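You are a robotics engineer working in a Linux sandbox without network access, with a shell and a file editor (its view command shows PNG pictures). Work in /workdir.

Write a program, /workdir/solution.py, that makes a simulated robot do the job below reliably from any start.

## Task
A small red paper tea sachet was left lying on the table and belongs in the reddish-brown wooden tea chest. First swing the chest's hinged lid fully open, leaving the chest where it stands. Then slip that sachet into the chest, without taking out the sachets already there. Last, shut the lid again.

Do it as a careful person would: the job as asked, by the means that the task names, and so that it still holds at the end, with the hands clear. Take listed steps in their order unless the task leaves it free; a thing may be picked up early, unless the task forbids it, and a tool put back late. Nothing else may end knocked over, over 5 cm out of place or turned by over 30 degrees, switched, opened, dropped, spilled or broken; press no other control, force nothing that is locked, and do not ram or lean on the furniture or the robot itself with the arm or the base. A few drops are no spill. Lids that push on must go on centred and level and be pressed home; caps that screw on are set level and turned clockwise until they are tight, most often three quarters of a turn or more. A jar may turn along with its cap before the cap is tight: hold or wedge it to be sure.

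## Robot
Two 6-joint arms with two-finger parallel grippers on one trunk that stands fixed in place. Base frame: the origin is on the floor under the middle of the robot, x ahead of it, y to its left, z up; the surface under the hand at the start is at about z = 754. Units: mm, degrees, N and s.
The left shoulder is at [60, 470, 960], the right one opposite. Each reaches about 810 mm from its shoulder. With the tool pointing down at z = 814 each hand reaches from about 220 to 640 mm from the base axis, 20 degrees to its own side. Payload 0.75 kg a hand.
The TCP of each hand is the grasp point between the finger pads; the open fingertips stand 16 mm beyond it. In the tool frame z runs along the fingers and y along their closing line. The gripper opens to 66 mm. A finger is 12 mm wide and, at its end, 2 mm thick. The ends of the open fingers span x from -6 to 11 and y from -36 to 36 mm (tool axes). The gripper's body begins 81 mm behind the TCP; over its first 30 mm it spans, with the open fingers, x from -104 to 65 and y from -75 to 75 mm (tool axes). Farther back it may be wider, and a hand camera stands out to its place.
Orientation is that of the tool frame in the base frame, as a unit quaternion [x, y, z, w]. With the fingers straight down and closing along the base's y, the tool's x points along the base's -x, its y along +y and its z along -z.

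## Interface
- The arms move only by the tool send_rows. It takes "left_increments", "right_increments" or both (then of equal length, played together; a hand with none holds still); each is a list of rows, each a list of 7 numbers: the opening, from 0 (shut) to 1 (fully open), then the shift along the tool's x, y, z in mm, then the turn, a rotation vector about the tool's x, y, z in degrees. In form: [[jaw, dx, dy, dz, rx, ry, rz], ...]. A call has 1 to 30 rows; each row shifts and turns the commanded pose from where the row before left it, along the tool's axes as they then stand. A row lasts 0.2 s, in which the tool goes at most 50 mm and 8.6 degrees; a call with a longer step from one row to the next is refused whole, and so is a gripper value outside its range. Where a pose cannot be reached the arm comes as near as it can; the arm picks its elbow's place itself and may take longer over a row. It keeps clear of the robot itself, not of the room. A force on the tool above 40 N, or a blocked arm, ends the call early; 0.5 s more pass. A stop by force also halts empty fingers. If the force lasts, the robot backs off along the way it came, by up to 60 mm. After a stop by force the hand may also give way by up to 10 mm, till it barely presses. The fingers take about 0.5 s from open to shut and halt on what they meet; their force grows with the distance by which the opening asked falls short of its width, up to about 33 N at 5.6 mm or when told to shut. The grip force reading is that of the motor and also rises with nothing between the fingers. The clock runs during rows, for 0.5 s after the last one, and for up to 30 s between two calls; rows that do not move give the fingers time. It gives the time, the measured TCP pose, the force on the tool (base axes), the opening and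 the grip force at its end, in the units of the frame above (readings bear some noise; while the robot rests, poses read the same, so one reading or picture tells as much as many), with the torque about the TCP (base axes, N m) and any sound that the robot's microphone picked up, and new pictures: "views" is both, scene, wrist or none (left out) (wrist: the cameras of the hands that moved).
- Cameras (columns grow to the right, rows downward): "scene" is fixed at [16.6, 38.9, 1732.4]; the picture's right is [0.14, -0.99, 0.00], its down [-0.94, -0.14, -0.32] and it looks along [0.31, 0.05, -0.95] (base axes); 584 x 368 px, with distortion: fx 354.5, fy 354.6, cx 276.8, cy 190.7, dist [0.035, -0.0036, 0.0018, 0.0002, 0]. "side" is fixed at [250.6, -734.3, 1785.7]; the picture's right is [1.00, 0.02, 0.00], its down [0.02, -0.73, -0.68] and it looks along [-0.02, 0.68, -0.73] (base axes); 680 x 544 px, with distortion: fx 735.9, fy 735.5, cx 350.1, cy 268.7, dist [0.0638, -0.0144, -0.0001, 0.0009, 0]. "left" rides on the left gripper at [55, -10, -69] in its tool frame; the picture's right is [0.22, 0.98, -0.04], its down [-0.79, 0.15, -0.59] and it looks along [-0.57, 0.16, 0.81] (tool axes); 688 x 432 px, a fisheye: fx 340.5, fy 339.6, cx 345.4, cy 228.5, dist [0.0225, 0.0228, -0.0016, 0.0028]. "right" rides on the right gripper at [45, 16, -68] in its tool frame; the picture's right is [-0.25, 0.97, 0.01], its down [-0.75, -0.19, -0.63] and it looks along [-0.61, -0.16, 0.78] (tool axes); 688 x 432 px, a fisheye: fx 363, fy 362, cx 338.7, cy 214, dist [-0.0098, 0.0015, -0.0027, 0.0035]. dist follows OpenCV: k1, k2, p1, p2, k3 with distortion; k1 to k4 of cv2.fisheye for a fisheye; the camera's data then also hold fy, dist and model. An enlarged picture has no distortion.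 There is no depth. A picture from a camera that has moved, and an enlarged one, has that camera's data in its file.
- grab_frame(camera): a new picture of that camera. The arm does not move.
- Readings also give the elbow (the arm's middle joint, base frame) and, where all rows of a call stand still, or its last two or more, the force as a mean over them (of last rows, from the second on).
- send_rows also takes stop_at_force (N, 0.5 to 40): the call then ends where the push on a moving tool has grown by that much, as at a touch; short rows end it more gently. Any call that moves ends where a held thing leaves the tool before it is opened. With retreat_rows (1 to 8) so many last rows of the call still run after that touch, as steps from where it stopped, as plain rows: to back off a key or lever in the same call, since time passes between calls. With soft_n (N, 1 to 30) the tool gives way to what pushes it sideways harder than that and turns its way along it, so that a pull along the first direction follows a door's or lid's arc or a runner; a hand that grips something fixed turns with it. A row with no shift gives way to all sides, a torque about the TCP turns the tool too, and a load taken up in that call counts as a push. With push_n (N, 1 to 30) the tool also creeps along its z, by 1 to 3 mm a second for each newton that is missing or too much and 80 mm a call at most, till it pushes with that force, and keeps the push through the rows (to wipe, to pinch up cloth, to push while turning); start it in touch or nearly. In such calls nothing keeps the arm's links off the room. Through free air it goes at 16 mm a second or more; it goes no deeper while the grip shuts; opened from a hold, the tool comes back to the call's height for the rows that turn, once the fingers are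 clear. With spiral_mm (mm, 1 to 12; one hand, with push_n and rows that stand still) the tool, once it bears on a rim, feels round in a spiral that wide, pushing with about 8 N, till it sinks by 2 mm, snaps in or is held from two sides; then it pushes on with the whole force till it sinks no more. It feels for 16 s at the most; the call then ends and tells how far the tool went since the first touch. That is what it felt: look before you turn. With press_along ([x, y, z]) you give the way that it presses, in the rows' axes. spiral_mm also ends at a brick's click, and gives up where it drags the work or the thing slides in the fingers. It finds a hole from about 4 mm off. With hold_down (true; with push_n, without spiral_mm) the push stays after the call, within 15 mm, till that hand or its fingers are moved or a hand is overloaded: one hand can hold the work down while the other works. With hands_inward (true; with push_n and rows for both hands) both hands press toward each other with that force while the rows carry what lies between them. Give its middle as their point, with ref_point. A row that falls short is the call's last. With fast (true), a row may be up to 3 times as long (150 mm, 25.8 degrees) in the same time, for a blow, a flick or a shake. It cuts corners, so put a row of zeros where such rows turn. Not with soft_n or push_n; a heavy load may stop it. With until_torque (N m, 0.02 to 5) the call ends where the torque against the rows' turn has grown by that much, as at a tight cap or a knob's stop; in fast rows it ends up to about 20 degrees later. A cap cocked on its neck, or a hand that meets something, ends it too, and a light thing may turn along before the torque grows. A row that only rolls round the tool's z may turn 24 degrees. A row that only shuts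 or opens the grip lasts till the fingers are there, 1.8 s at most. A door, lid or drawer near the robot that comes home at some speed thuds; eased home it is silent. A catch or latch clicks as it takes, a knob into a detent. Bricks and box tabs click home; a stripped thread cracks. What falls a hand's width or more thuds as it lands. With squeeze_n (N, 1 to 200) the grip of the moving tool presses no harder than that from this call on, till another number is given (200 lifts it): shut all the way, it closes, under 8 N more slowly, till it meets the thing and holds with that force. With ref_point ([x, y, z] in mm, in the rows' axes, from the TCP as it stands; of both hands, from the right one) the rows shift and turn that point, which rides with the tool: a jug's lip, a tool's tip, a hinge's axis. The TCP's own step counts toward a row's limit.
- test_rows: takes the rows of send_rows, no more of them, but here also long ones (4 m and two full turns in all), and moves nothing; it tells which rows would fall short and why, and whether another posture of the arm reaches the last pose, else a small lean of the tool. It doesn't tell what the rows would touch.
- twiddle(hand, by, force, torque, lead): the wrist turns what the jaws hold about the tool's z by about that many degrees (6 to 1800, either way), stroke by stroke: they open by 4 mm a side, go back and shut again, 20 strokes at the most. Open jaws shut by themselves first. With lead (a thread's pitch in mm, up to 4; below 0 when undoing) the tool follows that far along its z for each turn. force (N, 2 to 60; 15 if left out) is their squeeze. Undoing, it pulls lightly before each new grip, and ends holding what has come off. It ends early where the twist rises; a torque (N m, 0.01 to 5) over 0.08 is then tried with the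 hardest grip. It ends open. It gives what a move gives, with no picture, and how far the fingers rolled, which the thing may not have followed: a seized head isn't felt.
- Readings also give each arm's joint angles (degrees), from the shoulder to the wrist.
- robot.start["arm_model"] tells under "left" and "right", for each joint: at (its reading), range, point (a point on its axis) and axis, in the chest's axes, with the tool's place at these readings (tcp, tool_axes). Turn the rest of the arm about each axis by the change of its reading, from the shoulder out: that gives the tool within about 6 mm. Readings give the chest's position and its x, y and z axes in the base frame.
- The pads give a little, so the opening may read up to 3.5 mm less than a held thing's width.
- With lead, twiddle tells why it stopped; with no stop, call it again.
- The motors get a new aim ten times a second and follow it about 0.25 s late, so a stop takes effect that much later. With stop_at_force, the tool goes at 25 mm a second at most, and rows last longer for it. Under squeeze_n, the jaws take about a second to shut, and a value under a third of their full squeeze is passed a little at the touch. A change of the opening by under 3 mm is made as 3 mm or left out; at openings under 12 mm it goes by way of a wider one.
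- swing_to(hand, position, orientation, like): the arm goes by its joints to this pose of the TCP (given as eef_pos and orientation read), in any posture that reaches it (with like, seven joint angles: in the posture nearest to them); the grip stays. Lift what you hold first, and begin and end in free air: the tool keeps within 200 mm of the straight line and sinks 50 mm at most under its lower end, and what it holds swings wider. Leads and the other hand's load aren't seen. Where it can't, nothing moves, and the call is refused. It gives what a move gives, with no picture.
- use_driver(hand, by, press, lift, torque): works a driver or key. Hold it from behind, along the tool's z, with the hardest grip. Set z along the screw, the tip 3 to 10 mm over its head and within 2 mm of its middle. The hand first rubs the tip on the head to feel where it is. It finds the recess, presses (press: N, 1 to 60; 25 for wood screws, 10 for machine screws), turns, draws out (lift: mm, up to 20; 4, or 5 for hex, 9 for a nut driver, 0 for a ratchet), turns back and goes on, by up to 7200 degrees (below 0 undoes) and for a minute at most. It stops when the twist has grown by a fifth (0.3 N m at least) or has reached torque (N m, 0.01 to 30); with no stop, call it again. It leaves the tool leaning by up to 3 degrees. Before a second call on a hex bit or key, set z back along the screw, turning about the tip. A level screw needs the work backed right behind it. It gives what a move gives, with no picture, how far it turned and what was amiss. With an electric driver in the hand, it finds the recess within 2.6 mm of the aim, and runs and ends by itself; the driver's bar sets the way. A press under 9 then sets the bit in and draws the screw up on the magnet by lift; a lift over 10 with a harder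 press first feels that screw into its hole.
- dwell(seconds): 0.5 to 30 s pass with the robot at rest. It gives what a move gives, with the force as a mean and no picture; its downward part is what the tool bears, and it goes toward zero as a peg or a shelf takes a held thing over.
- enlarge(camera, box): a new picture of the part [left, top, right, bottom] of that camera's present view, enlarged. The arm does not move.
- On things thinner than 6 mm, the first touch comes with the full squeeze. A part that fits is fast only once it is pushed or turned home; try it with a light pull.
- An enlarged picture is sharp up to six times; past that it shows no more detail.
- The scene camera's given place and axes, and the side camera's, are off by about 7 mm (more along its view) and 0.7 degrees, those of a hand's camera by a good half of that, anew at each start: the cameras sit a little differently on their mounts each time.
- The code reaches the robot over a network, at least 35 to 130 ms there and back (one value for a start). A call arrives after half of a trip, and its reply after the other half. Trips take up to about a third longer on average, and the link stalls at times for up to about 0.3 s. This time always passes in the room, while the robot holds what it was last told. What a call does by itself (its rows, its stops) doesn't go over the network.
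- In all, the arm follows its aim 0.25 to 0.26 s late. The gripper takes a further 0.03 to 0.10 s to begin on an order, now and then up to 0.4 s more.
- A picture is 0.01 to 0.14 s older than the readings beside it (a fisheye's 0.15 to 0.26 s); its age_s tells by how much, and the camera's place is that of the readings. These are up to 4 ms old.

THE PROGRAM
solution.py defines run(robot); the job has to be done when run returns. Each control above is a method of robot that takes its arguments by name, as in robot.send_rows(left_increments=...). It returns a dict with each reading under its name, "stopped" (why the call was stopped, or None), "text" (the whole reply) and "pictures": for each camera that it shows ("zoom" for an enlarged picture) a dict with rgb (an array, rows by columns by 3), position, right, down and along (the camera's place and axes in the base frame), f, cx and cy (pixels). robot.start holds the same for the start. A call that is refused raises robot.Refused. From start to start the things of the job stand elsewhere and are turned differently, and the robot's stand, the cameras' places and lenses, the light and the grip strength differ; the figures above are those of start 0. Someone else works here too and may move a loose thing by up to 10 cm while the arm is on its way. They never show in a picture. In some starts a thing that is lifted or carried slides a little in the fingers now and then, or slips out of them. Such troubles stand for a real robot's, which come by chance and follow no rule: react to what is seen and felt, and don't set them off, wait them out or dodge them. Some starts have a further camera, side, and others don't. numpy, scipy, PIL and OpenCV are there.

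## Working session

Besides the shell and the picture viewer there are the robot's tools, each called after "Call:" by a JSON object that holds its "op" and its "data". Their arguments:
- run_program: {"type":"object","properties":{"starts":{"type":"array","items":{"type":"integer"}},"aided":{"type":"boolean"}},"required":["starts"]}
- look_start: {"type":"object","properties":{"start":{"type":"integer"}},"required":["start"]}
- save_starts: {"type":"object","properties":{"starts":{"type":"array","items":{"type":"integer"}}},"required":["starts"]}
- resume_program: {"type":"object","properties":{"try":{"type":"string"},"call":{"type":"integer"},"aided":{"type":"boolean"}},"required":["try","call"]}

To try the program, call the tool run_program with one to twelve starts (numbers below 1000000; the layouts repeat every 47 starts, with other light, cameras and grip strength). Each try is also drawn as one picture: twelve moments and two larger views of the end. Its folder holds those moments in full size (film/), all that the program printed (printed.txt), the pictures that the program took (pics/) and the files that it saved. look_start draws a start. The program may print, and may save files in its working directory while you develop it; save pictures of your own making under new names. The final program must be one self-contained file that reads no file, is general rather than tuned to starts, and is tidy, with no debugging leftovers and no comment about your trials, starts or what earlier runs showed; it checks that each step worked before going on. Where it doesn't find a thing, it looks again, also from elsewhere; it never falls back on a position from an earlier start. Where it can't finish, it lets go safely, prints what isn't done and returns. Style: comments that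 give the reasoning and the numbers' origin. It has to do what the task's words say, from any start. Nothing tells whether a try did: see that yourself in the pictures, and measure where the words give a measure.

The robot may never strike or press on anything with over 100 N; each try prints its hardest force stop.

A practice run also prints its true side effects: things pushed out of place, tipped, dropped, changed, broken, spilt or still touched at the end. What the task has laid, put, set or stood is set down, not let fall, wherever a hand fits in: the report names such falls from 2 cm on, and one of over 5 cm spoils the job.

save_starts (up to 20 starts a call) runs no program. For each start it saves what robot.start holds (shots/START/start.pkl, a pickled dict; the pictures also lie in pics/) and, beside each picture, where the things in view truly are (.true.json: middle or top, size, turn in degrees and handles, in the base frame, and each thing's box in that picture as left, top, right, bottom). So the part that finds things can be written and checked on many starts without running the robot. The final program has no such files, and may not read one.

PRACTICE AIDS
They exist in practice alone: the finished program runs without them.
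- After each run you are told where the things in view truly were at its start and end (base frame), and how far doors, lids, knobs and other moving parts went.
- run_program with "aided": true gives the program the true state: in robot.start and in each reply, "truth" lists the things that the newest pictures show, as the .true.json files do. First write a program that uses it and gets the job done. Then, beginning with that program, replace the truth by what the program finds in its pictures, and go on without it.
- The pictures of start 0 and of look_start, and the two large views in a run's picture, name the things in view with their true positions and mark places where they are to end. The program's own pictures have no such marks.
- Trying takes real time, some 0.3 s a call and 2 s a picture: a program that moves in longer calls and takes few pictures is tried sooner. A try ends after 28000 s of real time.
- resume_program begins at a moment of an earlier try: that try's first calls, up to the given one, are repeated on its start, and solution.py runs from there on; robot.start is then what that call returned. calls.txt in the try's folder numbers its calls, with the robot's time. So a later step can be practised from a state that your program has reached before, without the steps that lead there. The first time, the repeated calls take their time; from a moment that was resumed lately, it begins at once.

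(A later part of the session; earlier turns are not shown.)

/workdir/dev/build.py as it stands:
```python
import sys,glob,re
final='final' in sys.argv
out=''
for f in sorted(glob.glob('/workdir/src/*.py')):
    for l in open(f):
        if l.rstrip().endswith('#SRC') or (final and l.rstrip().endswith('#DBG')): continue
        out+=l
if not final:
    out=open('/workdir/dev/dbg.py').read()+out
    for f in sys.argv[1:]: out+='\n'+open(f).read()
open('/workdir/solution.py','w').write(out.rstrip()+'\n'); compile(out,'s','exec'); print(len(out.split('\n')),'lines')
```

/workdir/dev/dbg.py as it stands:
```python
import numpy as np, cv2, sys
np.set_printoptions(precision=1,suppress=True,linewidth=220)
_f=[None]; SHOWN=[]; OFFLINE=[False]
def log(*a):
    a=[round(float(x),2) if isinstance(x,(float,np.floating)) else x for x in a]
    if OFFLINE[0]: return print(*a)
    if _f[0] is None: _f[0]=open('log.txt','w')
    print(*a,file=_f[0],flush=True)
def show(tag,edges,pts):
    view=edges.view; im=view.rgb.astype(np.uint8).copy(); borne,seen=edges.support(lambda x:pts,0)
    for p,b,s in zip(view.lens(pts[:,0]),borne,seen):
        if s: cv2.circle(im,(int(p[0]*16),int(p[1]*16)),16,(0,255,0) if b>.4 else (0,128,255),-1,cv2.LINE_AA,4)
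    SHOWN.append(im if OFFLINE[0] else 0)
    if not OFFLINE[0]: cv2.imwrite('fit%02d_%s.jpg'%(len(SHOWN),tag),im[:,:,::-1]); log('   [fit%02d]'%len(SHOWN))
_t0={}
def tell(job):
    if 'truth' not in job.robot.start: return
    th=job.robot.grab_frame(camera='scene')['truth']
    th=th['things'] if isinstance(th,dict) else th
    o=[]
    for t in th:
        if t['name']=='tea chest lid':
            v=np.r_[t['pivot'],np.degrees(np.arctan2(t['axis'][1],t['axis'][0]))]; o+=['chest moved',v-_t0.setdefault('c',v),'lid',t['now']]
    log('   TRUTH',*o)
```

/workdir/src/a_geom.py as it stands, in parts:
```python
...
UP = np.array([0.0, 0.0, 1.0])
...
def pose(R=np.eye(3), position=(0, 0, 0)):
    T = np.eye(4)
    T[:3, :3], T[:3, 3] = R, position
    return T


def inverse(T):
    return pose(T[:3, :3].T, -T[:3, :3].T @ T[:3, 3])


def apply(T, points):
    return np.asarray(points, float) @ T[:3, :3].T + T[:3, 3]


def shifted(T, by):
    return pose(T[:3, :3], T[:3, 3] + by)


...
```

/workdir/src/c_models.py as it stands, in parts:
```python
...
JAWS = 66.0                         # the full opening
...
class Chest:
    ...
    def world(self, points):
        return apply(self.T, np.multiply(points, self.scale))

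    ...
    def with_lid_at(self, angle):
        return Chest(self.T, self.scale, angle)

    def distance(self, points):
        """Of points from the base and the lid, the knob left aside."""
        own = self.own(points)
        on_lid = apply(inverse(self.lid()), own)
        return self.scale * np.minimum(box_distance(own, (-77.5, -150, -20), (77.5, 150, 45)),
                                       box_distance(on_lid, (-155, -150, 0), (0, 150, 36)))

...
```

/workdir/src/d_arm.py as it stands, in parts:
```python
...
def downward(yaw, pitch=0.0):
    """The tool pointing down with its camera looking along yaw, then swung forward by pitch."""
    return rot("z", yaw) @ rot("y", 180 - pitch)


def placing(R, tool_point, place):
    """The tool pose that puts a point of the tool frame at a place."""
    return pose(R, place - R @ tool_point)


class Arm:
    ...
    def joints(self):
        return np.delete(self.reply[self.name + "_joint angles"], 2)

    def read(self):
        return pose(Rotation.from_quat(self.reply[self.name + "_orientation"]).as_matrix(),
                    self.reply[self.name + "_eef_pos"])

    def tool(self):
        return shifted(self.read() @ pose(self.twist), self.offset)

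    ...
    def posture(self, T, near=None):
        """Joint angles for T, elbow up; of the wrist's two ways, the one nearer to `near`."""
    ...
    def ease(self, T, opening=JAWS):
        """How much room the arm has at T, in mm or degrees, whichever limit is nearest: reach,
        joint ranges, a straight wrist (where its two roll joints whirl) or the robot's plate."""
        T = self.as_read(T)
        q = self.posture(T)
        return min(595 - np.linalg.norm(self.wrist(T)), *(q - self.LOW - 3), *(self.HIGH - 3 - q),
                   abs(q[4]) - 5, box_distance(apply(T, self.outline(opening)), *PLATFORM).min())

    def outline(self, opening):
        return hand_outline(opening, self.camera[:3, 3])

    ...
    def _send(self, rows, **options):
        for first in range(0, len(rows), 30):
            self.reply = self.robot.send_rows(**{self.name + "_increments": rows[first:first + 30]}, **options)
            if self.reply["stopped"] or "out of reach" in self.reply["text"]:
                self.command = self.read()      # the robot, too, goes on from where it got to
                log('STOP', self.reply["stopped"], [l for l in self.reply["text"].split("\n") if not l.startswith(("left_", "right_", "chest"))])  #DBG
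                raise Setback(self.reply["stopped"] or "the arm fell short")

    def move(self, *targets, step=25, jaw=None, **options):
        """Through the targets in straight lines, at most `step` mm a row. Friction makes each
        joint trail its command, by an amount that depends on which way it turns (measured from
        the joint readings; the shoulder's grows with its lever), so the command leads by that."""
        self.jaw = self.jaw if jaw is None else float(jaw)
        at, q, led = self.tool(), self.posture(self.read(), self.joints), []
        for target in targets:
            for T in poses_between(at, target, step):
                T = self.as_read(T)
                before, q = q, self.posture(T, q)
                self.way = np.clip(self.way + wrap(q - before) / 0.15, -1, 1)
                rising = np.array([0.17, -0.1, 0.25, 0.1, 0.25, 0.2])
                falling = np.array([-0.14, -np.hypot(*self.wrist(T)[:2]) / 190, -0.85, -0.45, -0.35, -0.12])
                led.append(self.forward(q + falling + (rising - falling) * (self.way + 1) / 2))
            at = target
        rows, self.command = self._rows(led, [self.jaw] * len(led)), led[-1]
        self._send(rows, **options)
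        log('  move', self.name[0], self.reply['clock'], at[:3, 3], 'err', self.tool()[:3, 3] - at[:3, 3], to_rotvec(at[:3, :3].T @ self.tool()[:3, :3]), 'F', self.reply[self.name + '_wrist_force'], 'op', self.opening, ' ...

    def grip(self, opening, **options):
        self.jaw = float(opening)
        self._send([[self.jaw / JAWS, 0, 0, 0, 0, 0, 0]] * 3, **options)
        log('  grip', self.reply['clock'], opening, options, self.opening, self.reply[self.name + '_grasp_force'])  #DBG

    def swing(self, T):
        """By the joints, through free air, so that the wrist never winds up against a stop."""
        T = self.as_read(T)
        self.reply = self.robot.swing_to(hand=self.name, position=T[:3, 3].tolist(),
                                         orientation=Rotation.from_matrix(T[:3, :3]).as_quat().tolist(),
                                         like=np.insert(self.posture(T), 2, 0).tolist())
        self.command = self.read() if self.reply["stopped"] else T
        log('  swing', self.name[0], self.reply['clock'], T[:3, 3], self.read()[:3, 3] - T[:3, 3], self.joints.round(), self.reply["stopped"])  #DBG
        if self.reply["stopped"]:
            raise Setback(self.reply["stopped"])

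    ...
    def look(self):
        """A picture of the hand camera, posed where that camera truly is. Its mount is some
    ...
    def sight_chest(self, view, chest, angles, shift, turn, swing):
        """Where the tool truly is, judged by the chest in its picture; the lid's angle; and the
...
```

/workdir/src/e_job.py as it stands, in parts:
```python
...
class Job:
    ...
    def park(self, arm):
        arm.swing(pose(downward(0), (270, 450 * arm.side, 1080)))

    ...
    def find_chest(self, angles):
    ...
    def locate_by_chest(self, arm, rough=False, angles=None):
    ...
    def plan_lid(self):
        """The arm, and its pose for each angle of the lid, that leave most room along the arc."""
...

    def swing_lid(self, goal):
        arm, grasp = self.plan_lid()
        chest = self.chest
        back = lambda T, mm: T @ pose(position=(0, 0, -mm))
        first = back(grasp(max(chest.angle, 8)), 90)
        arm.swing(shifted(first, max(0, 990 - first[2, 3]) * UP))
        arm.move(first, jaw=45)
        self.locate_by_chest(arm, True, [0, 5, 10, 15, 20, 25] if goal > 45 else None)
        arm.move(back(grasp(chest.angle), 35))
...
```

```bash
cd /workdir && for s in 1 7; do grep -v '\[fit' runs/010_start$s/log.txt | cut -c1-190; echo; done; tail -12 runs/010_start9/log.txt
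```

```text
  swing l 1.3 [ 270.  450. 1080.] [ 2.  -1.  -3.4] [  6. -27. 113.  -0.  95.   6.] None
  camera left [-1.9  2.8  0.4  0.2 -0.2 -0.2] 0.89
  swing r 3.7 [ 270. -450. 1080.] [ 1.8  1.4 -3.1] [  6. -27. 113.   0.  95.   6.] None
  camera right [-4.5  0.4  7.5 -0.3 -0.2 -0.1] 0.85
chest scene [428.1 224.1 750. ] 7.9 0.96 2.02 0.85
lid plan left 34.7 (0, 45, 140)
  swing l 7.4 [278.9 203.4 990. ] [ 0.3  1.5 -0.5] [ 74.  -6. 122. -49.  67. 104.] None
  move l 8.8 [278.9 203.4 902. ] err [-0.8  0.3  0.8] [-0.  -0.   0.1] F [0.9, -1.4, 5.5] op 45.0 q [ 75.   4. 130. -58.  56. 122.]
  sight chest [-12.4   4.8   8.8] [-2.6  0.4 -1.3] angle 0.06 share 0.87
  move l 11.5 [314.2 208.3 841.4] err [-0.7 -1.9  1.4] [ 0.3  0.2 -0.3] F [-5.6, 8.7, 5.4] op 45.0 q [ 66.  17. 131. -76.  43. 135.]
  sight chest [-1.2  1.4  1.3] [-0.5  0.  -0. ] angle -0.16 share 0.83
  move l 13.2 [338.7 211.6 816. ] err [-0.6 -3.7  1.3] [ 0.3  0.3 -0.1] F [-6.7, 4.9, 5.5] op 45.0 q [ 61.  23. 129. -84.  40. 141.]
  sight chest [ 2.  -1.3 -1.3] [ 0.5 -1.4 -0.2] angle -0.25 share 0.85
 knob miss [ 0.6  5.2 -0.4]
  move l 14.2 [338.6 211.6 815.8] err [-1.5  0.5 -2.4] [0.  0.2 0. ] F [3.6, -9.9, -10.2] op 45.0 q [ 61.  23. 129. -83.  40. 139.]
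  sight chest [ 2.8 -1.6 -2.6] [0.4 0.9 0.2] angle -0.23 share 0.82
 knob miss [-2.6  1.3 -4.4]
  move l 15.3 [338.6 211.6 815.8] err [-1.6  1.  -2.2] [-0.   0.4 -0. ] F [5.5, -8.3, -10.0] op 45.0 q [ 62.  22. 130. -82.  40. 140.]
  sight chest [-1.4  1.4 -0.9] [-0.1 -0.4 -0.1] angle -0.26 share 0.83
 knob miss [-3.9 -2.8 -0.3]
   TRUTH chest moved [0. 0. 0. 0.] lid -0.0
  grip 17.8 0 {'squeeze_n': 20} 12.9 19.2
  sight chest [ 0.5 -4.8  1.1] [-0.8  0.  -0.6] angle -0.27 share 0.8
 knob miss [-2.7  1.4  1.6]
   TRUTH chest moved [ 0.   2.   0.  -0.6] lid -0.0
  move l 20.3 [367.1 215.6 894.7] err [-1.3 -1.6 -3.4] [0.2 0.6 0.3] F [-0.4, -1.5, -12.9] op 12.9 q [ 57.  10. 127. -70.  41. 116.]
  mid 30 27.6 0.61 [-7.6 -0.1 -4.5] [-5.4  0.4  2.1]
   TRUTH chest moved [ 2.   3.   0.  -1.2] lid 28.4
  move l 22.9 [430.5 224.4 948. ] err [-1.7 -1.4 -2.1] [ 0.5  0.4 -0. ] F [-11.0, 9.5, -1.4] op 12.9 q [ 47.   8. 117. -61.  39.  96.]
  mid 60 56.95 0.69 [-12.1  -1.7  -3.6] [-5.9  1.1  3.1]
   TRUTH chest moved [ 6.   6.   0.  -1.8] lid 57.2
  move l 25.2 [484.1 231.8 962.2] err [-1.4 -3.5  1.7] [ 0.4  0.2 -0.1] F [-11.5, 6.4, 0.5] op 12.9 q [ 41.  12. 108. -57.  37.  85.]
  mid 80 78.38 0.77 [-6.3  2.  -4.3] [-3.9  0.3  0.7]
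   TRUTH chest moved [ 6.   6.   0.  -1.8] lid 77.2
  move l 27.0 [517.4 236.4 961.4] err [-0.8 -5.1  4. ] [ 0.6 -0.4  0.1] F [-12.4, 4.7, 3.5] op 12.9 q [ 38.  15. 102. -56.  36.  81.]
  mid 92 89.92 0.74 [-8.8  3.2 -4.7] [-3.8  0.5  1.9]
   TRUTH chest moved [ 6.   6.   0.  -1.8] lid 89.5
  move l 28.1 [525.6 237.6 960.1] err [-0.6 -5.7  4.8] [ 0.7 -0.4  0. ] F [-11.9, 4.3, 4.3] op 12.9 q [ 37.  16. 101. -55.  35.  80.]
  mid 95 93.05 0.7 [-8.8  3.7 -5. ] [-3.7  0.6  2.2]
   TRUTH chest moved [ 6.   6.   0.  -1.8] lid 92.0
  grip 30.8 40 {} 39.9 0.0
  move l 31.9 [ 473.4  224.8 1011.7] err [-0.5  0.6 -2.2] [-0.1  0.1 -0.1] F [11.9, -9.0, -1.7] op 39.9 q [ 42.   7. 106. -51.  42.  78.]
  sight chest [ -5.3   1.6 -10. ] [ 0.3  2.2 -0. ] angle 91.77 share 0.78
   TRUTH chest moved [ 6.   9.   0.  -1.2] lid 92.0
lid plan left 31.53 (0, 45, 140)
  swing l 33.8 [ 465.4  225.8 1025.3] [  1.8  -1.7 -17. ] [ 45.   6. 106. -52.  46.  79.] None
  move l 35.1 [ 450.5  227.2 1021.7] err [-0.8  1.  -3.7] [-0.6  0.4  0.3] F [7.7, -5.9, -3.8] op 45.0 q [ 45.   4. 106. -53.  47.  79.]
  sight chest [-4.2 -2.3  5. ] [-0.1  0.3  0. ] angle 91.88 share 0.79
  move l 36.6 [491.3 232.8 984.9] err [-0.1  0.7  0.1] [0.2 0.2 0. ] F [-10.0, 8.4, 0.4] op 45.0 q [ 40.  11. 105. -57.  39.  82.]
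  sight chest [-1.9 -3.   3. ] [-1.3  0.  -0.5] angle 92.52 share 0.72
  move l 38.5 [518.8 236.6 961.2] err [ 1.  -0.7  1.2] [-0.2 -0.2  0. ] F [-10.2, 6.7, 2.5] op 45.0 q [ 36.  16. 103. -61.  33.  84.]
  sight chest [-2.4  2.7 -2. ] [1.3 0.1 0.8] angle 92.93 share 0.62
 knob miss [-2.  -2.1  1.3]
  move l 39.6 [519.9 236.8 961.1] err [-0.  -0.7 -0.6] [ 0.3  0.2 -0.1] F [-11.0, 9.0, 0.0] op 45.0 q [ 36.  17. 101. -60.  35.  84.]
  sight chest [ 3.9  3.8 -0.9] [-0.2 -0.6 -0.6] angle 92.39 share 0.68
 knob miss [ 2.7 -2.6 -5.4]
  move l 40.8 [518.5 236.6 961.3] err [ 1.2 -0.4 -0.2] [-0.1 -0.1 -0.1] F [12.8, -8.8, -4.5] op 45.0 q [ 37.  17. 101. -59.  36.  83.]
  sight chest [-1.9 -0.1 -0.7] [1.  0.3 0.7] angle 92.53 share 0.66
 knob miss [-1.4  0.5  0.3]
   TRUTH chest moved [ 6.   9.   0.  -1.2] lid 92.0
  grip 43.1 0 {'squeeze_n': 20} 12.9 19.4
  sight chest [ 1.8 -0.9  0.4] [-1.6 -0.3 -1.1] angle 92.37 share 0.68
 knob miss [ 0.4  1.3 -0.2]
   TRUTH chest moved [ 6.   7.   0.  -1.8] lid 92.0
  move l 46.0 [430.5 224.4 948. ] err [ 5.   2.8 13.4] [ 0.3 -1.8 -0.7] F [11.1, -5.0, 6.5] op 12.9 q [ 46.   7. 116. -66.  40.  97.]
  mid 60 68.27 0.34 [-10.4  -9.5   7.6] [-7.1  5.8 30. ]
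   TRUTH chest moved [-61.    1.    0.   -1.8] lid 86.4
STOP stopped in row 7 (left hand): the force on the tool passed its limit at 49 N (the readings are from after the stop); the commanded pose is now the measured one ['clock: 48.3', "left joi

  swing l 1.6 [ 270.  450. 1080.] [ 3.6 -1.6 -3.2] [  6. -27. 113.   0.  95.   6.] None
  camera left [-0.1 -0.6 -3.   0.1 -0.3 -0. ] 0.85
  swing r 3.5 [ 270. -450. 1080.] [ 3.8  0.9 -3.1] [  6. -27. 112.  -0.  95.   6.] None
  camera right [ 0.2  4.  -1.5 -0.3 -0.3 -0.5] 0.82
chest scene [391.  25. 750.] -6.2 0.94 0 0.75
lid plan left 30.33 (0, 35, 140)
  swing l 7.1 [255.3  39.8 990. ] [-0.7  5.6 -7.6] [ 79.  15.  92. -37.  68.  86.] None
  move l 8.3 [255.3  39.8 910. ] err [ 1.3  0.4 -0.6] [-0.2 -0.   0. ] F [1.1, -4.4, 6.0] op 45.1 q [ 79.  21.  98. -42.  57.  96.]
  sight chest [ 8.  -1.7 16.3] [ 1.2 -1.4  2. ] angle 7.56 share 0.86
  move l 10.8 [287.4  36.3 864.4] err [ 0.3 -0.6 -0.1] [-0.   0.2  0.2] F [-4.8, 15.1, 3.3] op 45.1 q [ 76.  29.  98. -44.  50. 100.]
  sight chest [-1.  -0.5 -0.7] [0.2 0.4 0.2] angle 7.82 share 0.81
  move l 12.3 [308.   34.  836.9] err [ 0.3 -0.3 -0.7] [0.2 0.1 0.2] F [-6.0, 14.8, 3.6] op 45.1 q [ 73.  33.  97. -47.  47. 102.]
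  sight chest [-2.6 -0.8 -1.6] [ 0.1 -1.   0.2] angle 7.75 share 0.81
 knob miss [-2.9  1.4 -0.4]
  move l 13.4 [308.   34.  836.7] err [-0.9 -0.8 -1.9] [0.1 0.3 0.3] F [-2.9, 6.2, -6.6] op 45.1 q [ 73.  34.  96. -45.  47. 100.]
  sight chest [ 2.   0.1 -2.1] [-0.  -0.2 -0. ] angle 7.77 share 0.8
 knob miss [-1.4  0.6 -4. ]
  move l 14.4 [308.   34.  836.7] err [ 1.8 -1.  -0.3] [-0.  -0.2 -0. ] F [4.6, -11.7, -7.6] op 45.1 q [ 73.  33.  96. -45.  47. 100.]
  sight chest [ 1.5  0.6 -0.6] [0.2 1.7 0.1] angle 7.95 share 0.78
 knob miss [ 1.9 -0.  -3. ]
   TRUTH chest moved [0. 0. 0. 0.] lid 7.5
  grip 17.1 0 {'squeeze_n': 20} 12.5 17.6
  sight chest [-5.1  0.1 -1.9] [-0.2 -5.2 -0. ] angle 6.68 share 0.71
 knob miss [-1.5  0.   1.5]
   TRUTH chest moved [0. 0. 0. 0.] lid 7.5
  move l 19.3 [332.1  31.4 891.9] err [-3.6  0.1 -5.8] [-0.   0.7  0.1] F [-0.8, 1.8, -11.7] op 12.5 q [ 70.  29.  91. -38.  53.  88.]
  mid 30 25.07 0.53 [-15.3   2.4  -1.2] [-5.9 -0.4 11.1]
   TRUTH chest moved [2. 0. 0. 0.] lid 28.3
  move l 21.9 [393.8  24.7 943.8] err [-3.4  0.8 -5.9] [-0.5  0.5  0.3] F [-10.7, 19.6, -3.1] op 12.5 q [ 65.  30.  80. -39.  57.  79.]
  mid 60 56.22 0.79 [-7.5  0.2  2.2] [-0.8  0.2  1.8]
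   TRUTH chest moved [7.  0.  0.  0.6] lid 57.1
  move l 24.1 [445.9  19.1 957.5] err [-2.8  0.8 -8.2] [-0.6  0.9  0.6] F [-13.6, 20.0, -3.9] op 12.5 q [ 60.  35.  71. -40.  58.  74.]
  mid 80 75.77 0.48 [-8.5  0.2  7.5] [0.5 0.2 0.4]
   TRUTH chest moved [34.  -2.   0.   0.6] lid 67.7
  move l 25.9 [478.4  15.5 956.7] err [-2.9 -0.8 -5.5] [-0.2  0.6  0.5] F [-14.9, 19.6, -1.3] op 12.5 q [ 58.  38.  65. -40.  57.  71.]
  mid 92 99.41 0.52 [-5.9 -1.7 -3.8] [-22.1   3.7  18.3]
   TRUTH chest moved [59.  -7.   0.   0.6] lid 70.5
  move l 27.0 [486.4  14.7 955.4] err [-2.6 -1.3 -3. ] [-0.1  0.4  0.5] F [-15.2, 20.5, -2.2] op 12.5 q [ 57.  39.  63. -40.  57.  70.]
  mid 95 104.47 0.64 [-1.4 -1.2 11.9] [-4.9  2.6 32.4]
   TRUTH chest moved [62.  -8.   0.   0.6] lid 72.2
  grip 29.7 40 {} 39.6 0.1
  move l 30.8 [432.3  18.8 999.2] err [-0.7 -0.5  1.4] [ 0.1 -0.  -0.1] F [11.7, -20.9, 0.9] op 39.6 q [ 62.  30.  69. -40.  62.  72.]
  sight chest [-12.5   5.9   9.2] [1.5 9.1 0.6] angle 86.72 share 0.53
   TRUTH chest moved [62.  -8.   0.   0.6] lid 72.2
lid plan left 21.64 (0, 35, 140)
  swing l 32.8 [ 408.    20.6 1000.4] [  0.8   0.  -25.5] [ 66.  30.  76. -52.  61.  85.] None
  move l 33.8 [ 398.4   24.2 1019. ] err [-1.2  0.9 -1.8] [-0.3  0.2 -0.1] F [5.3, -8.7, -4.8] op 44.7 q [ 66.  28.  76. -52.  62.  85.]
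  sight chest [-0.3 -2.8  9.1] [-1.5  7.  -0.5] angle 83.4 share 0.79
  move l 35.3 [429.8  20.8 981.9] err [-0.8 -0.  -3.8] [-0.   0.2  0.4] F [0.6, -5.7, 5.6] op 44.7 q [ 64.  32.  82. -66.  52.  98.]
  sight chest [-10.1  -0.4   3.1] [ 0.3  1.9 -1. ] angle 84.25 share 0.8
  move l 37.4 [457.4  17.8 958. ] err [-1.7 -3.5  1.4] [ 0.3  0.  -0. ] F [-10.5, 12.9, 4.2] op 44.7 q [ 61.  38.  77. -70.  49.  99.]
  sight chest [-11.3   2.4  -9.2] [1.  0.9 0.6] angle 86.3 share 0.81
 knob miss [-18.3   2.8   7.8]
  move l 38.9 [463.   17.2 957.9] err [-2.9 -1.4 -3.4] [0.4 0.5 0.2] F [-12.5, 18.9, 0.0] op 44.7 q [ 60.  40.  73. -69.  50.  97.]
  sight chest [-9.1  0.5 -2.1] [-0.4  0.9  0.1] angle 87.77 share 0.79
 knob miss [-14.9   2.2   7.7]
  move l 40.2 [467.   16.8 957.8] err [-2.9 -1.9 -2.2] [0.1 0.1 0.6] F [-13.5, 17.6, 2.5] op 44.7 q [ 59.  42.  71. -71.  50.  96.]
  sight chest [-5.1  1.  -2.5] [ 0.3 -1.8  0. ] angle 90.86 share 0.75
 knob miss [-13.7   2.    9.7]
   TRUTH chest moved [ 84.  -12.    0.    0.6] lid 79.5
  grip 43.0 0 {'squeeze_n': 20} 0.0 21.0
  sight chest [-0.5  0.6  0.7] [-0.7 -3.9 -0.2] angle 94.94 share 0.61
 knob miss [-16.6  -0.1  19.4]
   TRUTH chest moved [ 85.  -13.    0.    0.6] lid 79.8
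  move l 45.8 [393.8  24.7 943.8] err [-0.3 -0.1 -1.8] [-0.2  0.3 -0.4] F [10.7, -19.5, -4.3] op 0.0 q [ 63.  35.  80. -59.  52.  93.]
  mid 60 64.44 0.31 [-7.4  0.1  4.1] [-14.9   1.5  11.6]
   TRUTH chest moved [ 85.  -13.    0.    0.6] lid 82.2
  move l 48.5 [332.1  31.4 891.9] err [-1.3  0.6 -1.1] [-0.2  0.   0.1] F [2.1, -4.7, 5.0] op 0.0 q [ 69.  34.  90. -60.  50. 103.]
  mid 30 24.77 0.3 [-13.5  10.6   3.5] [ 2.5 -8.5 17.1]
   TRUTH chest moved [ 85.  -13.    0.    0.6] lid 82.2
  move l 50.7 [308.1  34.  837.3] err [-1.3  0.6 -2.4] [-0.2  0.   0.1] F [0.4, -1.2, 4.0] op 0.0 q [ 70.  38.  93. -61.  47. 110.]
  mid 8 -0.16 0.55 [-22.1   1.3   1. ] [-2.9  0.7 28.7]
   TRUTH chest moved [ 85.  -13.    0.    0.6] lid 82.2
  move l 52.2 [304.8  34.4 815.7] err [-0.7 -0.3 -1.4] [ 0.2 -0.1  0.2] F [-1.6, 3.2, 5.3] op 0.0 q [ 70.  41.  93. -62.  46. 112.]
  mid 0 -0.2 0.62 [-13.    9.6  -4.5] [-15.   -7.8   4. ]
   TRUTH chest moved [ 85.  -13.    0.    0.6] lid 82.2
  move l 53.3 [304.4  34.4 810.2] err [-1.8 -0.6 -2.1] [-0.   0.3 -0.1] F [-6.3, 14.1, 5.6] op 0.0 q [ 70.  41.  93. -61.  45. 112.]
  mid -2 -0.72 0.66 [-21.4  -2.3  -3.8] [-23.7   5.7   6.7]
   TRUTH chest moved [ 85.  -13.    0.    0.6] lid 82.2
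  grip 55.0 40 {} 40.0 0.0
  move l 56.1 [263.6  38.  866.4] err [-1.5  0.7 -1.7] [ 0.  0. -0.] F [5.1, -16.0, -7.4] op 40.0 q [ 75.  32.  97. -56.  51. 109.]
  sight chest [-2.8  1.6 -5.5] [ 2.2 -0.1  1.1] angle 0.77 share 0.53
   TRUTH chest moved [ 85.  -13.    0.    0.6] lid 82.2

  sight chest [6.4 2.5 4. ] [1.  2.5 0.3] angle 15.32 share 0.62
  move l 12.9 [503.7  54.  864.8] err [-2.3 -0.1 -4.5] [-0.2  0.4  0.9] F [-2.4, 2.6, 4.5] op 45.1 q [ 58.  60.  44. -50.  73.  77.]
   [fit03]
  sight chest [-1.3 -1.5  1. ] [-0.5  0.4 -0.4] angle 15.47 share 0.59
 knob miss [-5.3  2.   0.4]
  move l 14.1 [503.9  54.  865.2] err [-2.7 -1.6 -3.9] [0.2 0.2 0.4] F [17.1, -30.9, -5.8] op 45.1 q [ 58.  59.  46. -51.  72.  78.]
   [fit04]
  sight chest [ 0.6  2.1 -4.4] [0.5 0.3 0.4] angle 15.39 share 0.55
 knob miss [-7.2  1.3 -4.1]
  move l 15.2 [503.8  54.  865. ] err [-0.3  1.4 -2.6] [-0.2 -0.1  0.2] F [-17.5, 25.7, 2.3] op 45.1 q [ 58.  59.  44. -51.  73.  78.]
   [fit05]
  sight chest [ 0.4 -0.2  6.8] [1.2 1.2 0.1] angle 15.34 share 0.49
```

```bash
cd /workdir && python3 - <<'E'
s=open('src/d_arm.py').read()
s=s.replace('''    def swing(self, T):''','''    def press_down(self, force):
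        """Presses on what the fingers touch, and keeps it up till this hand moves again."""
        self._send([[self.jaw / JAWS, 0, 0, 0, 0, 0, 0]] * 10, push_n=force, hold_down=True,
                   press_along=(-self.read()[2, :3]).tolist())
        log('  press', self.reply['clock'], self.tool()[:3, 3], self.reply[self.name + '_wrist_force'], [l for l in self.reply["text"].split("\\n") if not l.startswith(("left", "right", "chest"))])  #DBG

    def swing(self, T):''')
s=s.replace('''        self._send(rows, **options)
''','''        q0 = self.joints  #DBG
        self._send(rows, **options)
        log('LAG', self.name, json.dumps([self.joints.tolist(), (self.joints - q0).round(1).tolist(), self.way.round(2).tolist(), (self.posture(self.command, q) - self.posture(self.read(), q)).round(2).tolist()]))  #DBG
''')
open('src/d_arm.py','w').write(s)
s=open('dev/dbg.py').read().replace('cv2, sys','cv2, sys, json')
s=s.replace("np.degrees(np.arctan2(t['axis'][1],t['axis'][0]))]; o+=['chest moved',v-_t0.setdefault('c',v),'lid',t['now']]","np.degrees(np.arctan2(t['axis'][1],t['axis'][0]))]; o+=['chest moved',v-_t0.setdefault('c',v),'lid',t['now']]\n        if t['name']=='tea chest' and 'tilt' in t: o+=['tilt',t['tilt']]")
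open('dev/dbg.py','w').write(s)
s=open('src/e_job.py').read()
a=s.index('    def swing_lid')
s=s[:a]+'''    def hold_chest(self, arm):
        chest, plans = self.chest, []
        rim = chest.world((15, 144 * arm.side, 45))
        for turn in range(20, 101, 10):
            for pitch in (45, 50, 55, 60):
                T = placing(downward(chest.yaw - turn * arm.side, pitch), (10.4, 0, 6.4), rim)
                hand = arm.outline(0)
                hand = apply(T, hand[hand[:, 2] < -40])
                room = min(arm.ease(T, 0), arm.ease(shifted(T, 70 * UP), 0), *(chest.with_lid_at(a).distance(hand).min() for a in (45, 70, 92)))
                plans.append((min(room, 25) - abs(pitch - 55) / 5 - abs(turn - 70) / 10, room, T, turn, pitch))
        _, room, T, turn, pitch = max(plans, key=lambda p: p[0])
        log('hold plan', room, turn, pitch)
        first = shifted(T @ pose(position=(0, 0, -60)), 50 * UP)
        arm.swing(shifted(T @ pose(position=(0, 0, -130)), 110 * UP))
        arm.move(first, jaw=JAWS)
        self.locate_by_chest(arm, True)
        arm.move(shifted(T, 25 * UP))
        self.locate_by_chest(arm)
        arm.grip(0, squeeze_n=20)
        arm.move(T, step=8)
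        arm.press_down(12)

    def swing_lid(self, goal):
        arm, grasp = self.plan_lid()
        helper = self.arms[arm is self.arms[0]]
        chest = self.chest
        back = lambda T, mm: T @ pose(position=(0, 0, -mm))
        first = back(grasp(max(chest.angle, 8)), 90)
        arm.swing(shifted(first, max(0, 990 - first[2, 3]) * UP))
        arm.move(first, jaw=45)
        self.locate_by_chest(arm, True, [0, 5, 10, 15, 20, 25] if goal > 45 else None)
        if goal > 45: helper.offset = arm.offset.copy()
        else: self.hold_chest(helper); tell(self)
        arm.move(back(grasp(chest.angle), 35))
        self.locate_by_chest(arm)
        arm.move(grasp(chest.angle), step=10)
        T, angle, share = arm.sight_chest(arm.look(), chest, [chest.angle], 4, 1, .2)
        log(' knob miss', (inverse(T) @ grasp(chest.angle))[:3, 3], share)  #DBG
        tell(self)  #DBG
        arm.grip(0, squeeze_n=20)
        at = chest.angle
        for to in ((25, 48, 70, 92, 95) if goal > 45 else (75, 50, 25, 0, -2)):
            arm.move(*[grasp(a) for a in np.linspace(at, to, 2 + int(abs(to - at) / 4))[1:]])
            at = to
            if to >= 50:
                T, angle, share = helper.sight_chest(helper.look(), chest, [to], 5, 1.5, 4)
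                log('  mid', to, angle, share, T[:3, 3] - helper.tool()[:3, 3], arm.reply[helper.name + '_wrist_force'])
            log(' to', to); tell(self)  #DBG
            if to == 48:
                chest.angle = 45; self.hold_chest(helper); tell(self)
            if to in (95, 50):
                helper.move(shifted(helper.tool(), 40 * UP), shifted(back(helper.tool(), 130), 110 * UP))
                self.park(helper)
        chest.angle = goal
        arm.grip(40)
        arm.move(back(arm.tool(), 70))
        tell(self)  #DBG
        self.locate_by_chest(arm, True)


def run(robot):
    job = Job(robot)
    for arm in job.arms:
        job.park(arm)
        arm.look()
    try:
        job.find_chest((0, 7, 14, 21))
        job.swing_lid(92)
        job.swing_lid(0)
    except (Setback, robot.Refused) as e: print(e)
'''
open('src/e_job.py','w').write(s)
E
python3 dev/build.py
```

```text
856 lines
```

Call:
{"op": "run_program", "data": {"starts": [1,7,8,9], "aided": true}}

```text
start 1: the program ran to its end; ended at 37 s after 32 calls; force stops 0; side effects: tea chest is still touched; tea chest lid is still touched; picture: runs/011_start1/film.png
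truly, at the start (base frame, mm): tea chest lid middle [446.0, 225.0, 815.0], turned to -0.0 degrees (shut 0.0, open 92.0); tea sachet middle [282.0, 7.0, 748.0], turned -33.0 degrees; tea chest middle [446.0, 225.0, 767.0], turned -83.0 degrees; napkin middle [283.0, -293.0, 746.0], its own corners [[324.0, -195.0, 746.0], [323.0, -196.0, 747.0], [332.0, -384.0, 747.0], [334.0, -384.0, 746.0]], 52% lying open; bread plate middle [499.0, -249.0, 756.0], turned 139.0 degrees; fork middle [399.0, -302.0, 752.0], turned -79.0 degrees
truly, at the end (base frame, mm): tea chest lid middle [564.0, 242.0, 866.0], turned to 87.3 degrees (shut 0.0, open 92.0); tea sachet middle [282.0, 7.0, 748.0], turned -33.0 degrees; tea chest top [467.0, 232.0, 751.0], turned -84.0 degrees; tea sachet middle [449.0, 195.0, 780.0], turned -84.0 degrees; tea sachet middle [444.0, 195.0, 780.0], turned -84.0 degrees; tea sachet middle [438.0, 194.0, 780.0], turned -84.0 degrees; tea sachet middle [432.0, 194.0, 780.0], turned -84.0 degrees; tea sachet middle [427.0, 193.0, 780.0], turned -84.0 degrees; tea sachet middle [421.0, 194.0, 780.0], turned -84.0 degrees; tea chest middle [467.0, 232.0, 767.0], turned -84.0 degrees; tea sachet middle [437.0, 264.0, 780.0], turned -84.0 degrees; tea sachet middle [431.0, 264.0, 780.0], turned -84.0 degrees; tea sachet middle [425.0, 264.0, 780.0], turned -84.0 degrees; tea sachet middle [420.0, 262.0, 780.0], turned -84.0 degrees; tea sachet middle [414.0, 262.0, 780.0], turned -84.0 degrees; tea sachet middle [407.0, 332.0, 780.0], turned -84.0 degrees
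truly, parts that move: tea chest lid turns from 0 (shut) to 92 (open) degrees: -0 at the start, -0 to 87.3 on the way, 87.3 at the end
stopped in row 6 (left hand): the held thing left the tool; the commanded pose is now the measured one

start 7: the program ran to its end; ended at 36 s after 29 calls; force stops 0; side effects: tea chest is still touched; picture: runs/011_start7/film.png
truly, at the start (base frame, mm): tea chest lid middle [385.0, 22.0, 817.0], turned to 7.6 degrees (shut 0.0, open 92.0); tea sachet middle [224.0, 3.0, 742.0], turned -172.0 degrees; tea chest middle [382.0, 22.0, 761.0], turned -96.0 degrees; bread plate middle [454.0, -339.0, 751.0], turned 84.0 degrees; fork middle [309.0, -364.0, 746.0], turned -73.0 degrees; napkin middle [197.0, -342.0, 741.0], its own corners [[255.0, -253.0, 741.0], [255.0, -254.0, 742.0], [228.0, -440.0, 742.0], [230.0, -440.0, 741.0]], 52% lying open
truly, at the end (base frame, mm): tea chest lid middle [471.0, 22.0, 861.0], turned to 67.7 degrees (shut 0.0, open 92.0); tea sachet middle [224.0, 3.0, 742.0], turned -172.0 degrees; tea sachet middle [380.0, -8.0, 774.0], turned -93.0 degrees; tea sachet middle [374.0, -6.0, 774.0], turned -93.0 degrees; tea sachet middle [369.0, -7.0, 774.0], turned -93.0 degrees; tea sachet middle [363.0, -6.0, 774.0], turned -93.0 degrees; tea sachet middle [357.0, -6.0, 774.0], turned -93.0 degrees; tea sachet middle [352.0, -5.0, 774.0], turned -93.0 degrees; tea chest middle [402.0, 25.0, 761.0], turned -93.0 degrees; tea sachet middle [378.0, 60.0, 774.0], turned -93.0 degrees; tea sachet middle [383.0, 61.0, 774.0], turned -93.0 degrees; tea sachet middle [367.0, 62.0, 774.0], turned -93.0 degrees; tea sachet middle [361.0, 61.0, 774.0], turned -93.0 degrees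; tea sachet middle [356.0, 62.0, 774.0], turned -93.0 degrees; tea sachet middle [387.0, 128.0, 774.0], turned -93.0 degrees; tea sachet middle [382.0, 130.0, 774.0], turned -93.0 degrees
truly, parts that move: tea chest lid turns from 0 (shut) to 92 (open) degrees: 7.6 at the start, 7.5 to 67.7 on the way, 67.7 at the end
stopped in row 6 (left hand): the held thing left the tool; the commanded pose is now the measured one

start 8: the program ran to its end; ended at 23 s after 23 calls; force stops 0; side effects: tea chest lid is still touched; picture: runs/011_start8/film.png
truly, at the start (base frame, mm): tea chest lid middle [489.0, 326.0, 826.0], turned to 12.4 degrees (shut 0.0, open 92.0); tea sachet middle [353.0, 129.0, 744.0], turned -61.0 degrees; tea sachet middle [435.0, 431.0, 776.0], turned -91.0 degrees; tea sachet middle [434.0, 361.0, 776.0], turned -91.0 degrees; tea sachet middle [432.0, 293.0, 776.0], turned -91.0 degrees; fork middle [420.0, -226.0, 748.0], turned -98.0 degrees; napkin middle [304.0, -236.0, 742.0], its own corners [[348.0, -140.0, 742.0], [348.0, -141.0, 743.0], [348.0, -329.0, 743.0], [350.0, -329.0, 742.0]], 52% lying open; tea chest middle [482.0, 326.0, 763.0], turned -91.0 degrees; bread plate middle [584.0, -180.0, 752.0], turned 76.0 degrees
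truly, at the end (base frame, mm): tea chest lid middle [531.0, 323.0, 856.0], turned to 44.6 degrees (shut 0.0, open 92.0); tea sachet middle [353.0, 129.0, 744.0], turned -61.0 degrees; tea chest top [492.0, 324.0, 747.0], turned -91.0 degrees; tea sachet middle [470.0, 289.0, 776.0], turned -91.0 degrees; tea sachet middle [464.0, 290.0, 776.0], turned -91.0 degrees; tea sachet middle [458.0, 290.0, 776.0], turned -91.0 degrees; tea sachet middle [453.0, 290.0, 776.0], turned -91.0 degrees; tea sachet middle [466.0, 358.0, 776.0], turned -91.0 degrees; tea sachet middle [447.0, 290.0, 776.0], turned -91.0 degrees; tea sachet middle [449.0, 359.0, 776.0], turned -91.0 degrees; tea sachet middle [441.0, 291.0, 776.0], turned -91.0 degrees; tea sachet middle [443.0, 359.0, 776.0], turned -91.0 degrees; tea chest middle [492.0, 324.0, 763.0], turned -91.0 degrees; tea sachet middle [461.0, 428.0, 776.0], turned -91.0 degrees; tea sachet middle [456.0, 429.0, 776.0], turned -91.0 degrees; tea sachet middle [467.0, 429.0, 776.0], turned -91.0 degrees
truly, parts that move: tea chest lid turns from 0 (shut) to 92 (open) degrees: 12.4 at the start, 12.1 to 44.6 on the way, 44.6 at the end
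the arm fell short

start 9: the program ran to its end; ended at 77 s after 72 calls; force stops 0; side effects: tea chest lid is still touched; picture: runs/011_start9/film.png
truly, at the start (base frame, mm): tea chest lid middle [602.0, 63.0, 840.0], turned to 15.4 degrees (shut 0.0, open 92.0); tea sachet middle [437.0, -25.0, 749.0], turned -112.0 degrees; napkin middle [315.0, -335.0, 747.0], its own corners [[364.0, -241.0, 747.0], [364.0, -242.0, 748.0], [355.0, -430.0, 747.0], [358.0, -430.0, 747.0]], 52% lying open; fork middle [410.0, -287.0, 752.0], turned -78.0 degrees; tea sachet middle [551.0, 12.0, 783.0], turned -76.0 degrees; tea sachet middle [533.0, 83.0, 783.0], turned -76.0 degrees; tea sachet middle [514.0, 156.0, 783.0], turned -76.0 degrees
truly, at the end (base frame, mm): tea chest lid middle [605.0, 70.0, 825.0], turned to 3.4 degrees (shut 0.0, open 92.0); tea sachet middle [437.0, -25.0, 749.0], turned -112.0 degrees; tea sachet middle [563.0, 20.0, 784.0], turned -74.0 degrees; tea chest middle [603.0, 69.0, 769.0], turned -74.0 degrees; tea sachet middle [521.0, 162.0, 784.0], turned -74.0 degrees; napkin middle [315.0, -335.0, 747.0], its own corners [[364.0, -241.0, 747.0], [364.0, -242.0, 748.0], [355.0, -430.0, 747.0], [358.0, -430.0, 747.0]], 52% lying open; fork middle [410.0, -287.0, 752.0], turned -78.0 degrees; bread plate middle [572.0, -359.0, 757.0], turned 72.0 degrees; teaspoon middle [718.0, -310.0, 749.0], turned -83.0 degrees
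truly, parts that move: tea chest lid turns from 0 (shut) to 92 (open) degrees: 15.4 at the start, 3.4 to 92 on the way, 3.4 at the end
the arm fell short
```

```bash
cd /workdir && for s in 1 7 8 9; do grep -E 'TRUTH|mid|plan|press|miss|STOP|^ to' runs/011_start$s/log.txt | cut -c1-250 | sed -z 's/\n   TRUTH/ T/g'; echo; done
```

```text
lid plan left 34.7 (0, 45, 140)
 knob miss [-0.8  5.  -4.7] 0.83 T chest moved [0. 0. 0. 0.] lid -0.0 tilt 0
 to 25 T chest moved [ 2.   0.   0.  -0.6] lid 23.0 tilt 0
 to 48 T chest moved [8. 3. 0. 0.] lid 44.0 tilt 0
hold plan 10.14 60 55
  press 32.5 [465.4  94.8 805.4] [-4.1, -4.9, 14.2] ['clock: 32.5'] T chest moved [10.   7.   0.   1.1] lid 44.7 tilt 0
  mid 70 71.03 0.5 [-3.3 -3.6 -1.5] [-8.1, -9.1, 17.3]
 to 70 T chest moved [18.   5.   0.  -0.6] lid 64.5 tilt 0
STOP stopped in row 6 (left hand): the held thing left the tool; the commanded pose is now the measured one ['clock: 37.0', "left joints allow a turn about the tool's z of: [260.0, -90.0]", 'stopped in row 6 (left hand): the held thing left the tool;

lid plan left 30.22 (0, 35, 140)
 knob miss [-2.3  1.  -2.5] 0.8 T chest moved [0. 0. 0. 0.] lid 7.6 tilt 0
 to 25 T chest moved [1. 1. 0. 0.] lid 22.7 tilt 0
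 to 48 T chest moved [10.   1.   0.   0.6] lid 44.2 tilt 0
hold plan 18.91 70 60
  press 32.9 [ 393.3 -106.5  809. ] [-7.5, -6.6, 16.0] ['clock: 32.9'] T chest moved [12.  11.   0.   4.6] lid 45.1 tilt 0
STOP stopped in row 6 (left hand): the held thing left the tool; the commanded pose is now the measured one ['clock: 35.5', "left joints allow a turn about the tool's z of: [260.0, -90.0]", 'stopped in row 6 (left hand): the held thing left the tool;

lid plan left 21.09 (15, 45, 125)
 knob miss [-0.4  1.6 -1.2] 0.63 T chest moved [0. 0. 0. 0.] lid 12.4 tilt 0
 to 25 T chest moved [ 1. -1.  0.  0.] lid 22.2 tilt 0
 to 48 T chest moved [ 7.  -2.   0.   0.6] lid 43.5 tilt 0
hold plan -18.16 60 60
STOP None ['clock: 22.7', 'right hand out of reach, approached as far as the arm can: row 3 (row 3: joint 2 at its end (1 is at the shoulder); short by 11.0 mm and 0.0 degrees)', "right joints allow a turn about the tool's z of: [190.0, -160.0]"]

lid plan left 5.96 (15, 45, 155)
 knob miss [-2.4  2.  -0.9] 0.56 T chest moved [0. 0. 0. 0.] lid 15.4 tilt 0
 to 25 T chest moved [0.  0.  0.  0.6] lid 22.4 tilt 0
 to 48 T chest moved [7.  3.  0.  0.6] lid 43.3 tilt 0
hold plan 8.0 40 60
  press 29.6 [640.6 -59.  814.3] [-16.2, -7.4, 16.7] ['clock: 29.6'] T chest moved [10.   9.   0.   1.8] lid 43.7 tilt 0
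  mid 70 68.96 0.57 [ 5.6 -2.5 -6.4] [-13.5, -6.4, 18.5]
 to 70 T chest moved [14.   8.   0.   1.1] lid 65.8 tilt 0
  mid 92 90.71 0.55 [-0.1 -6.2 -6.2] [-12.2, -6.3, 16.8]
 to 92 T chest moved [14.   8.   0.   1.1] lid 88.4 tilt 0
  mid 95 92.47 0.68 [ 3.1 -0.2 -5.7] [-12.0, -5.7, 16.7]
 to 95 T chest moved [14.   8.   0.   1.1] lid 91.9 tilt 0 T chest moved [14.   7.   0.   0.6] lid 92.0 tilt 0
lid plan left -27.55 (15, 45, 155)
hold plan 4.47 30 55
  press 57.8 [641.6 -60.5 816.3] [-10.6, -5.4, 16.5] ['clock: 57.8'] T chest moved [15.   8.   0.   1.1] lid 92.0 tilt 0
 knob miss [-0.1 -9.4  4.6] 0.5 T chest moved [15.   8.   0.   1.1] lid 92.0 tilt 0
  mid 75 75.5 0.52 [ 3.1  2.4 -7.1] [-12.2, -4.8, 17.0]
 to 75 T chest moved [12.  12.   0.   1.8] lid 77.0 tilt 0
  mid 50 52.26 0.33 [ 5.5 -0.5 -8.9] [-3.4, -0.4, 14.0]
 to 50 T chest moved [10.  13.   0.   2.4] lid 53.0 tilt 0
 to 25 T chest moved [ 9.  12.   0.   2.4] lid 26.9 tilt 0
STOP None ['clock: 76.7', 'left hand out of reach, approached as far as the arm can: row 7 (row 7: joint 2 at its end (1 is at the shoulder); short by 7.0 mm and 1.0 degrees)', "left joints allow a turn about the tool's z of: [240.0, -100.0]"]
```

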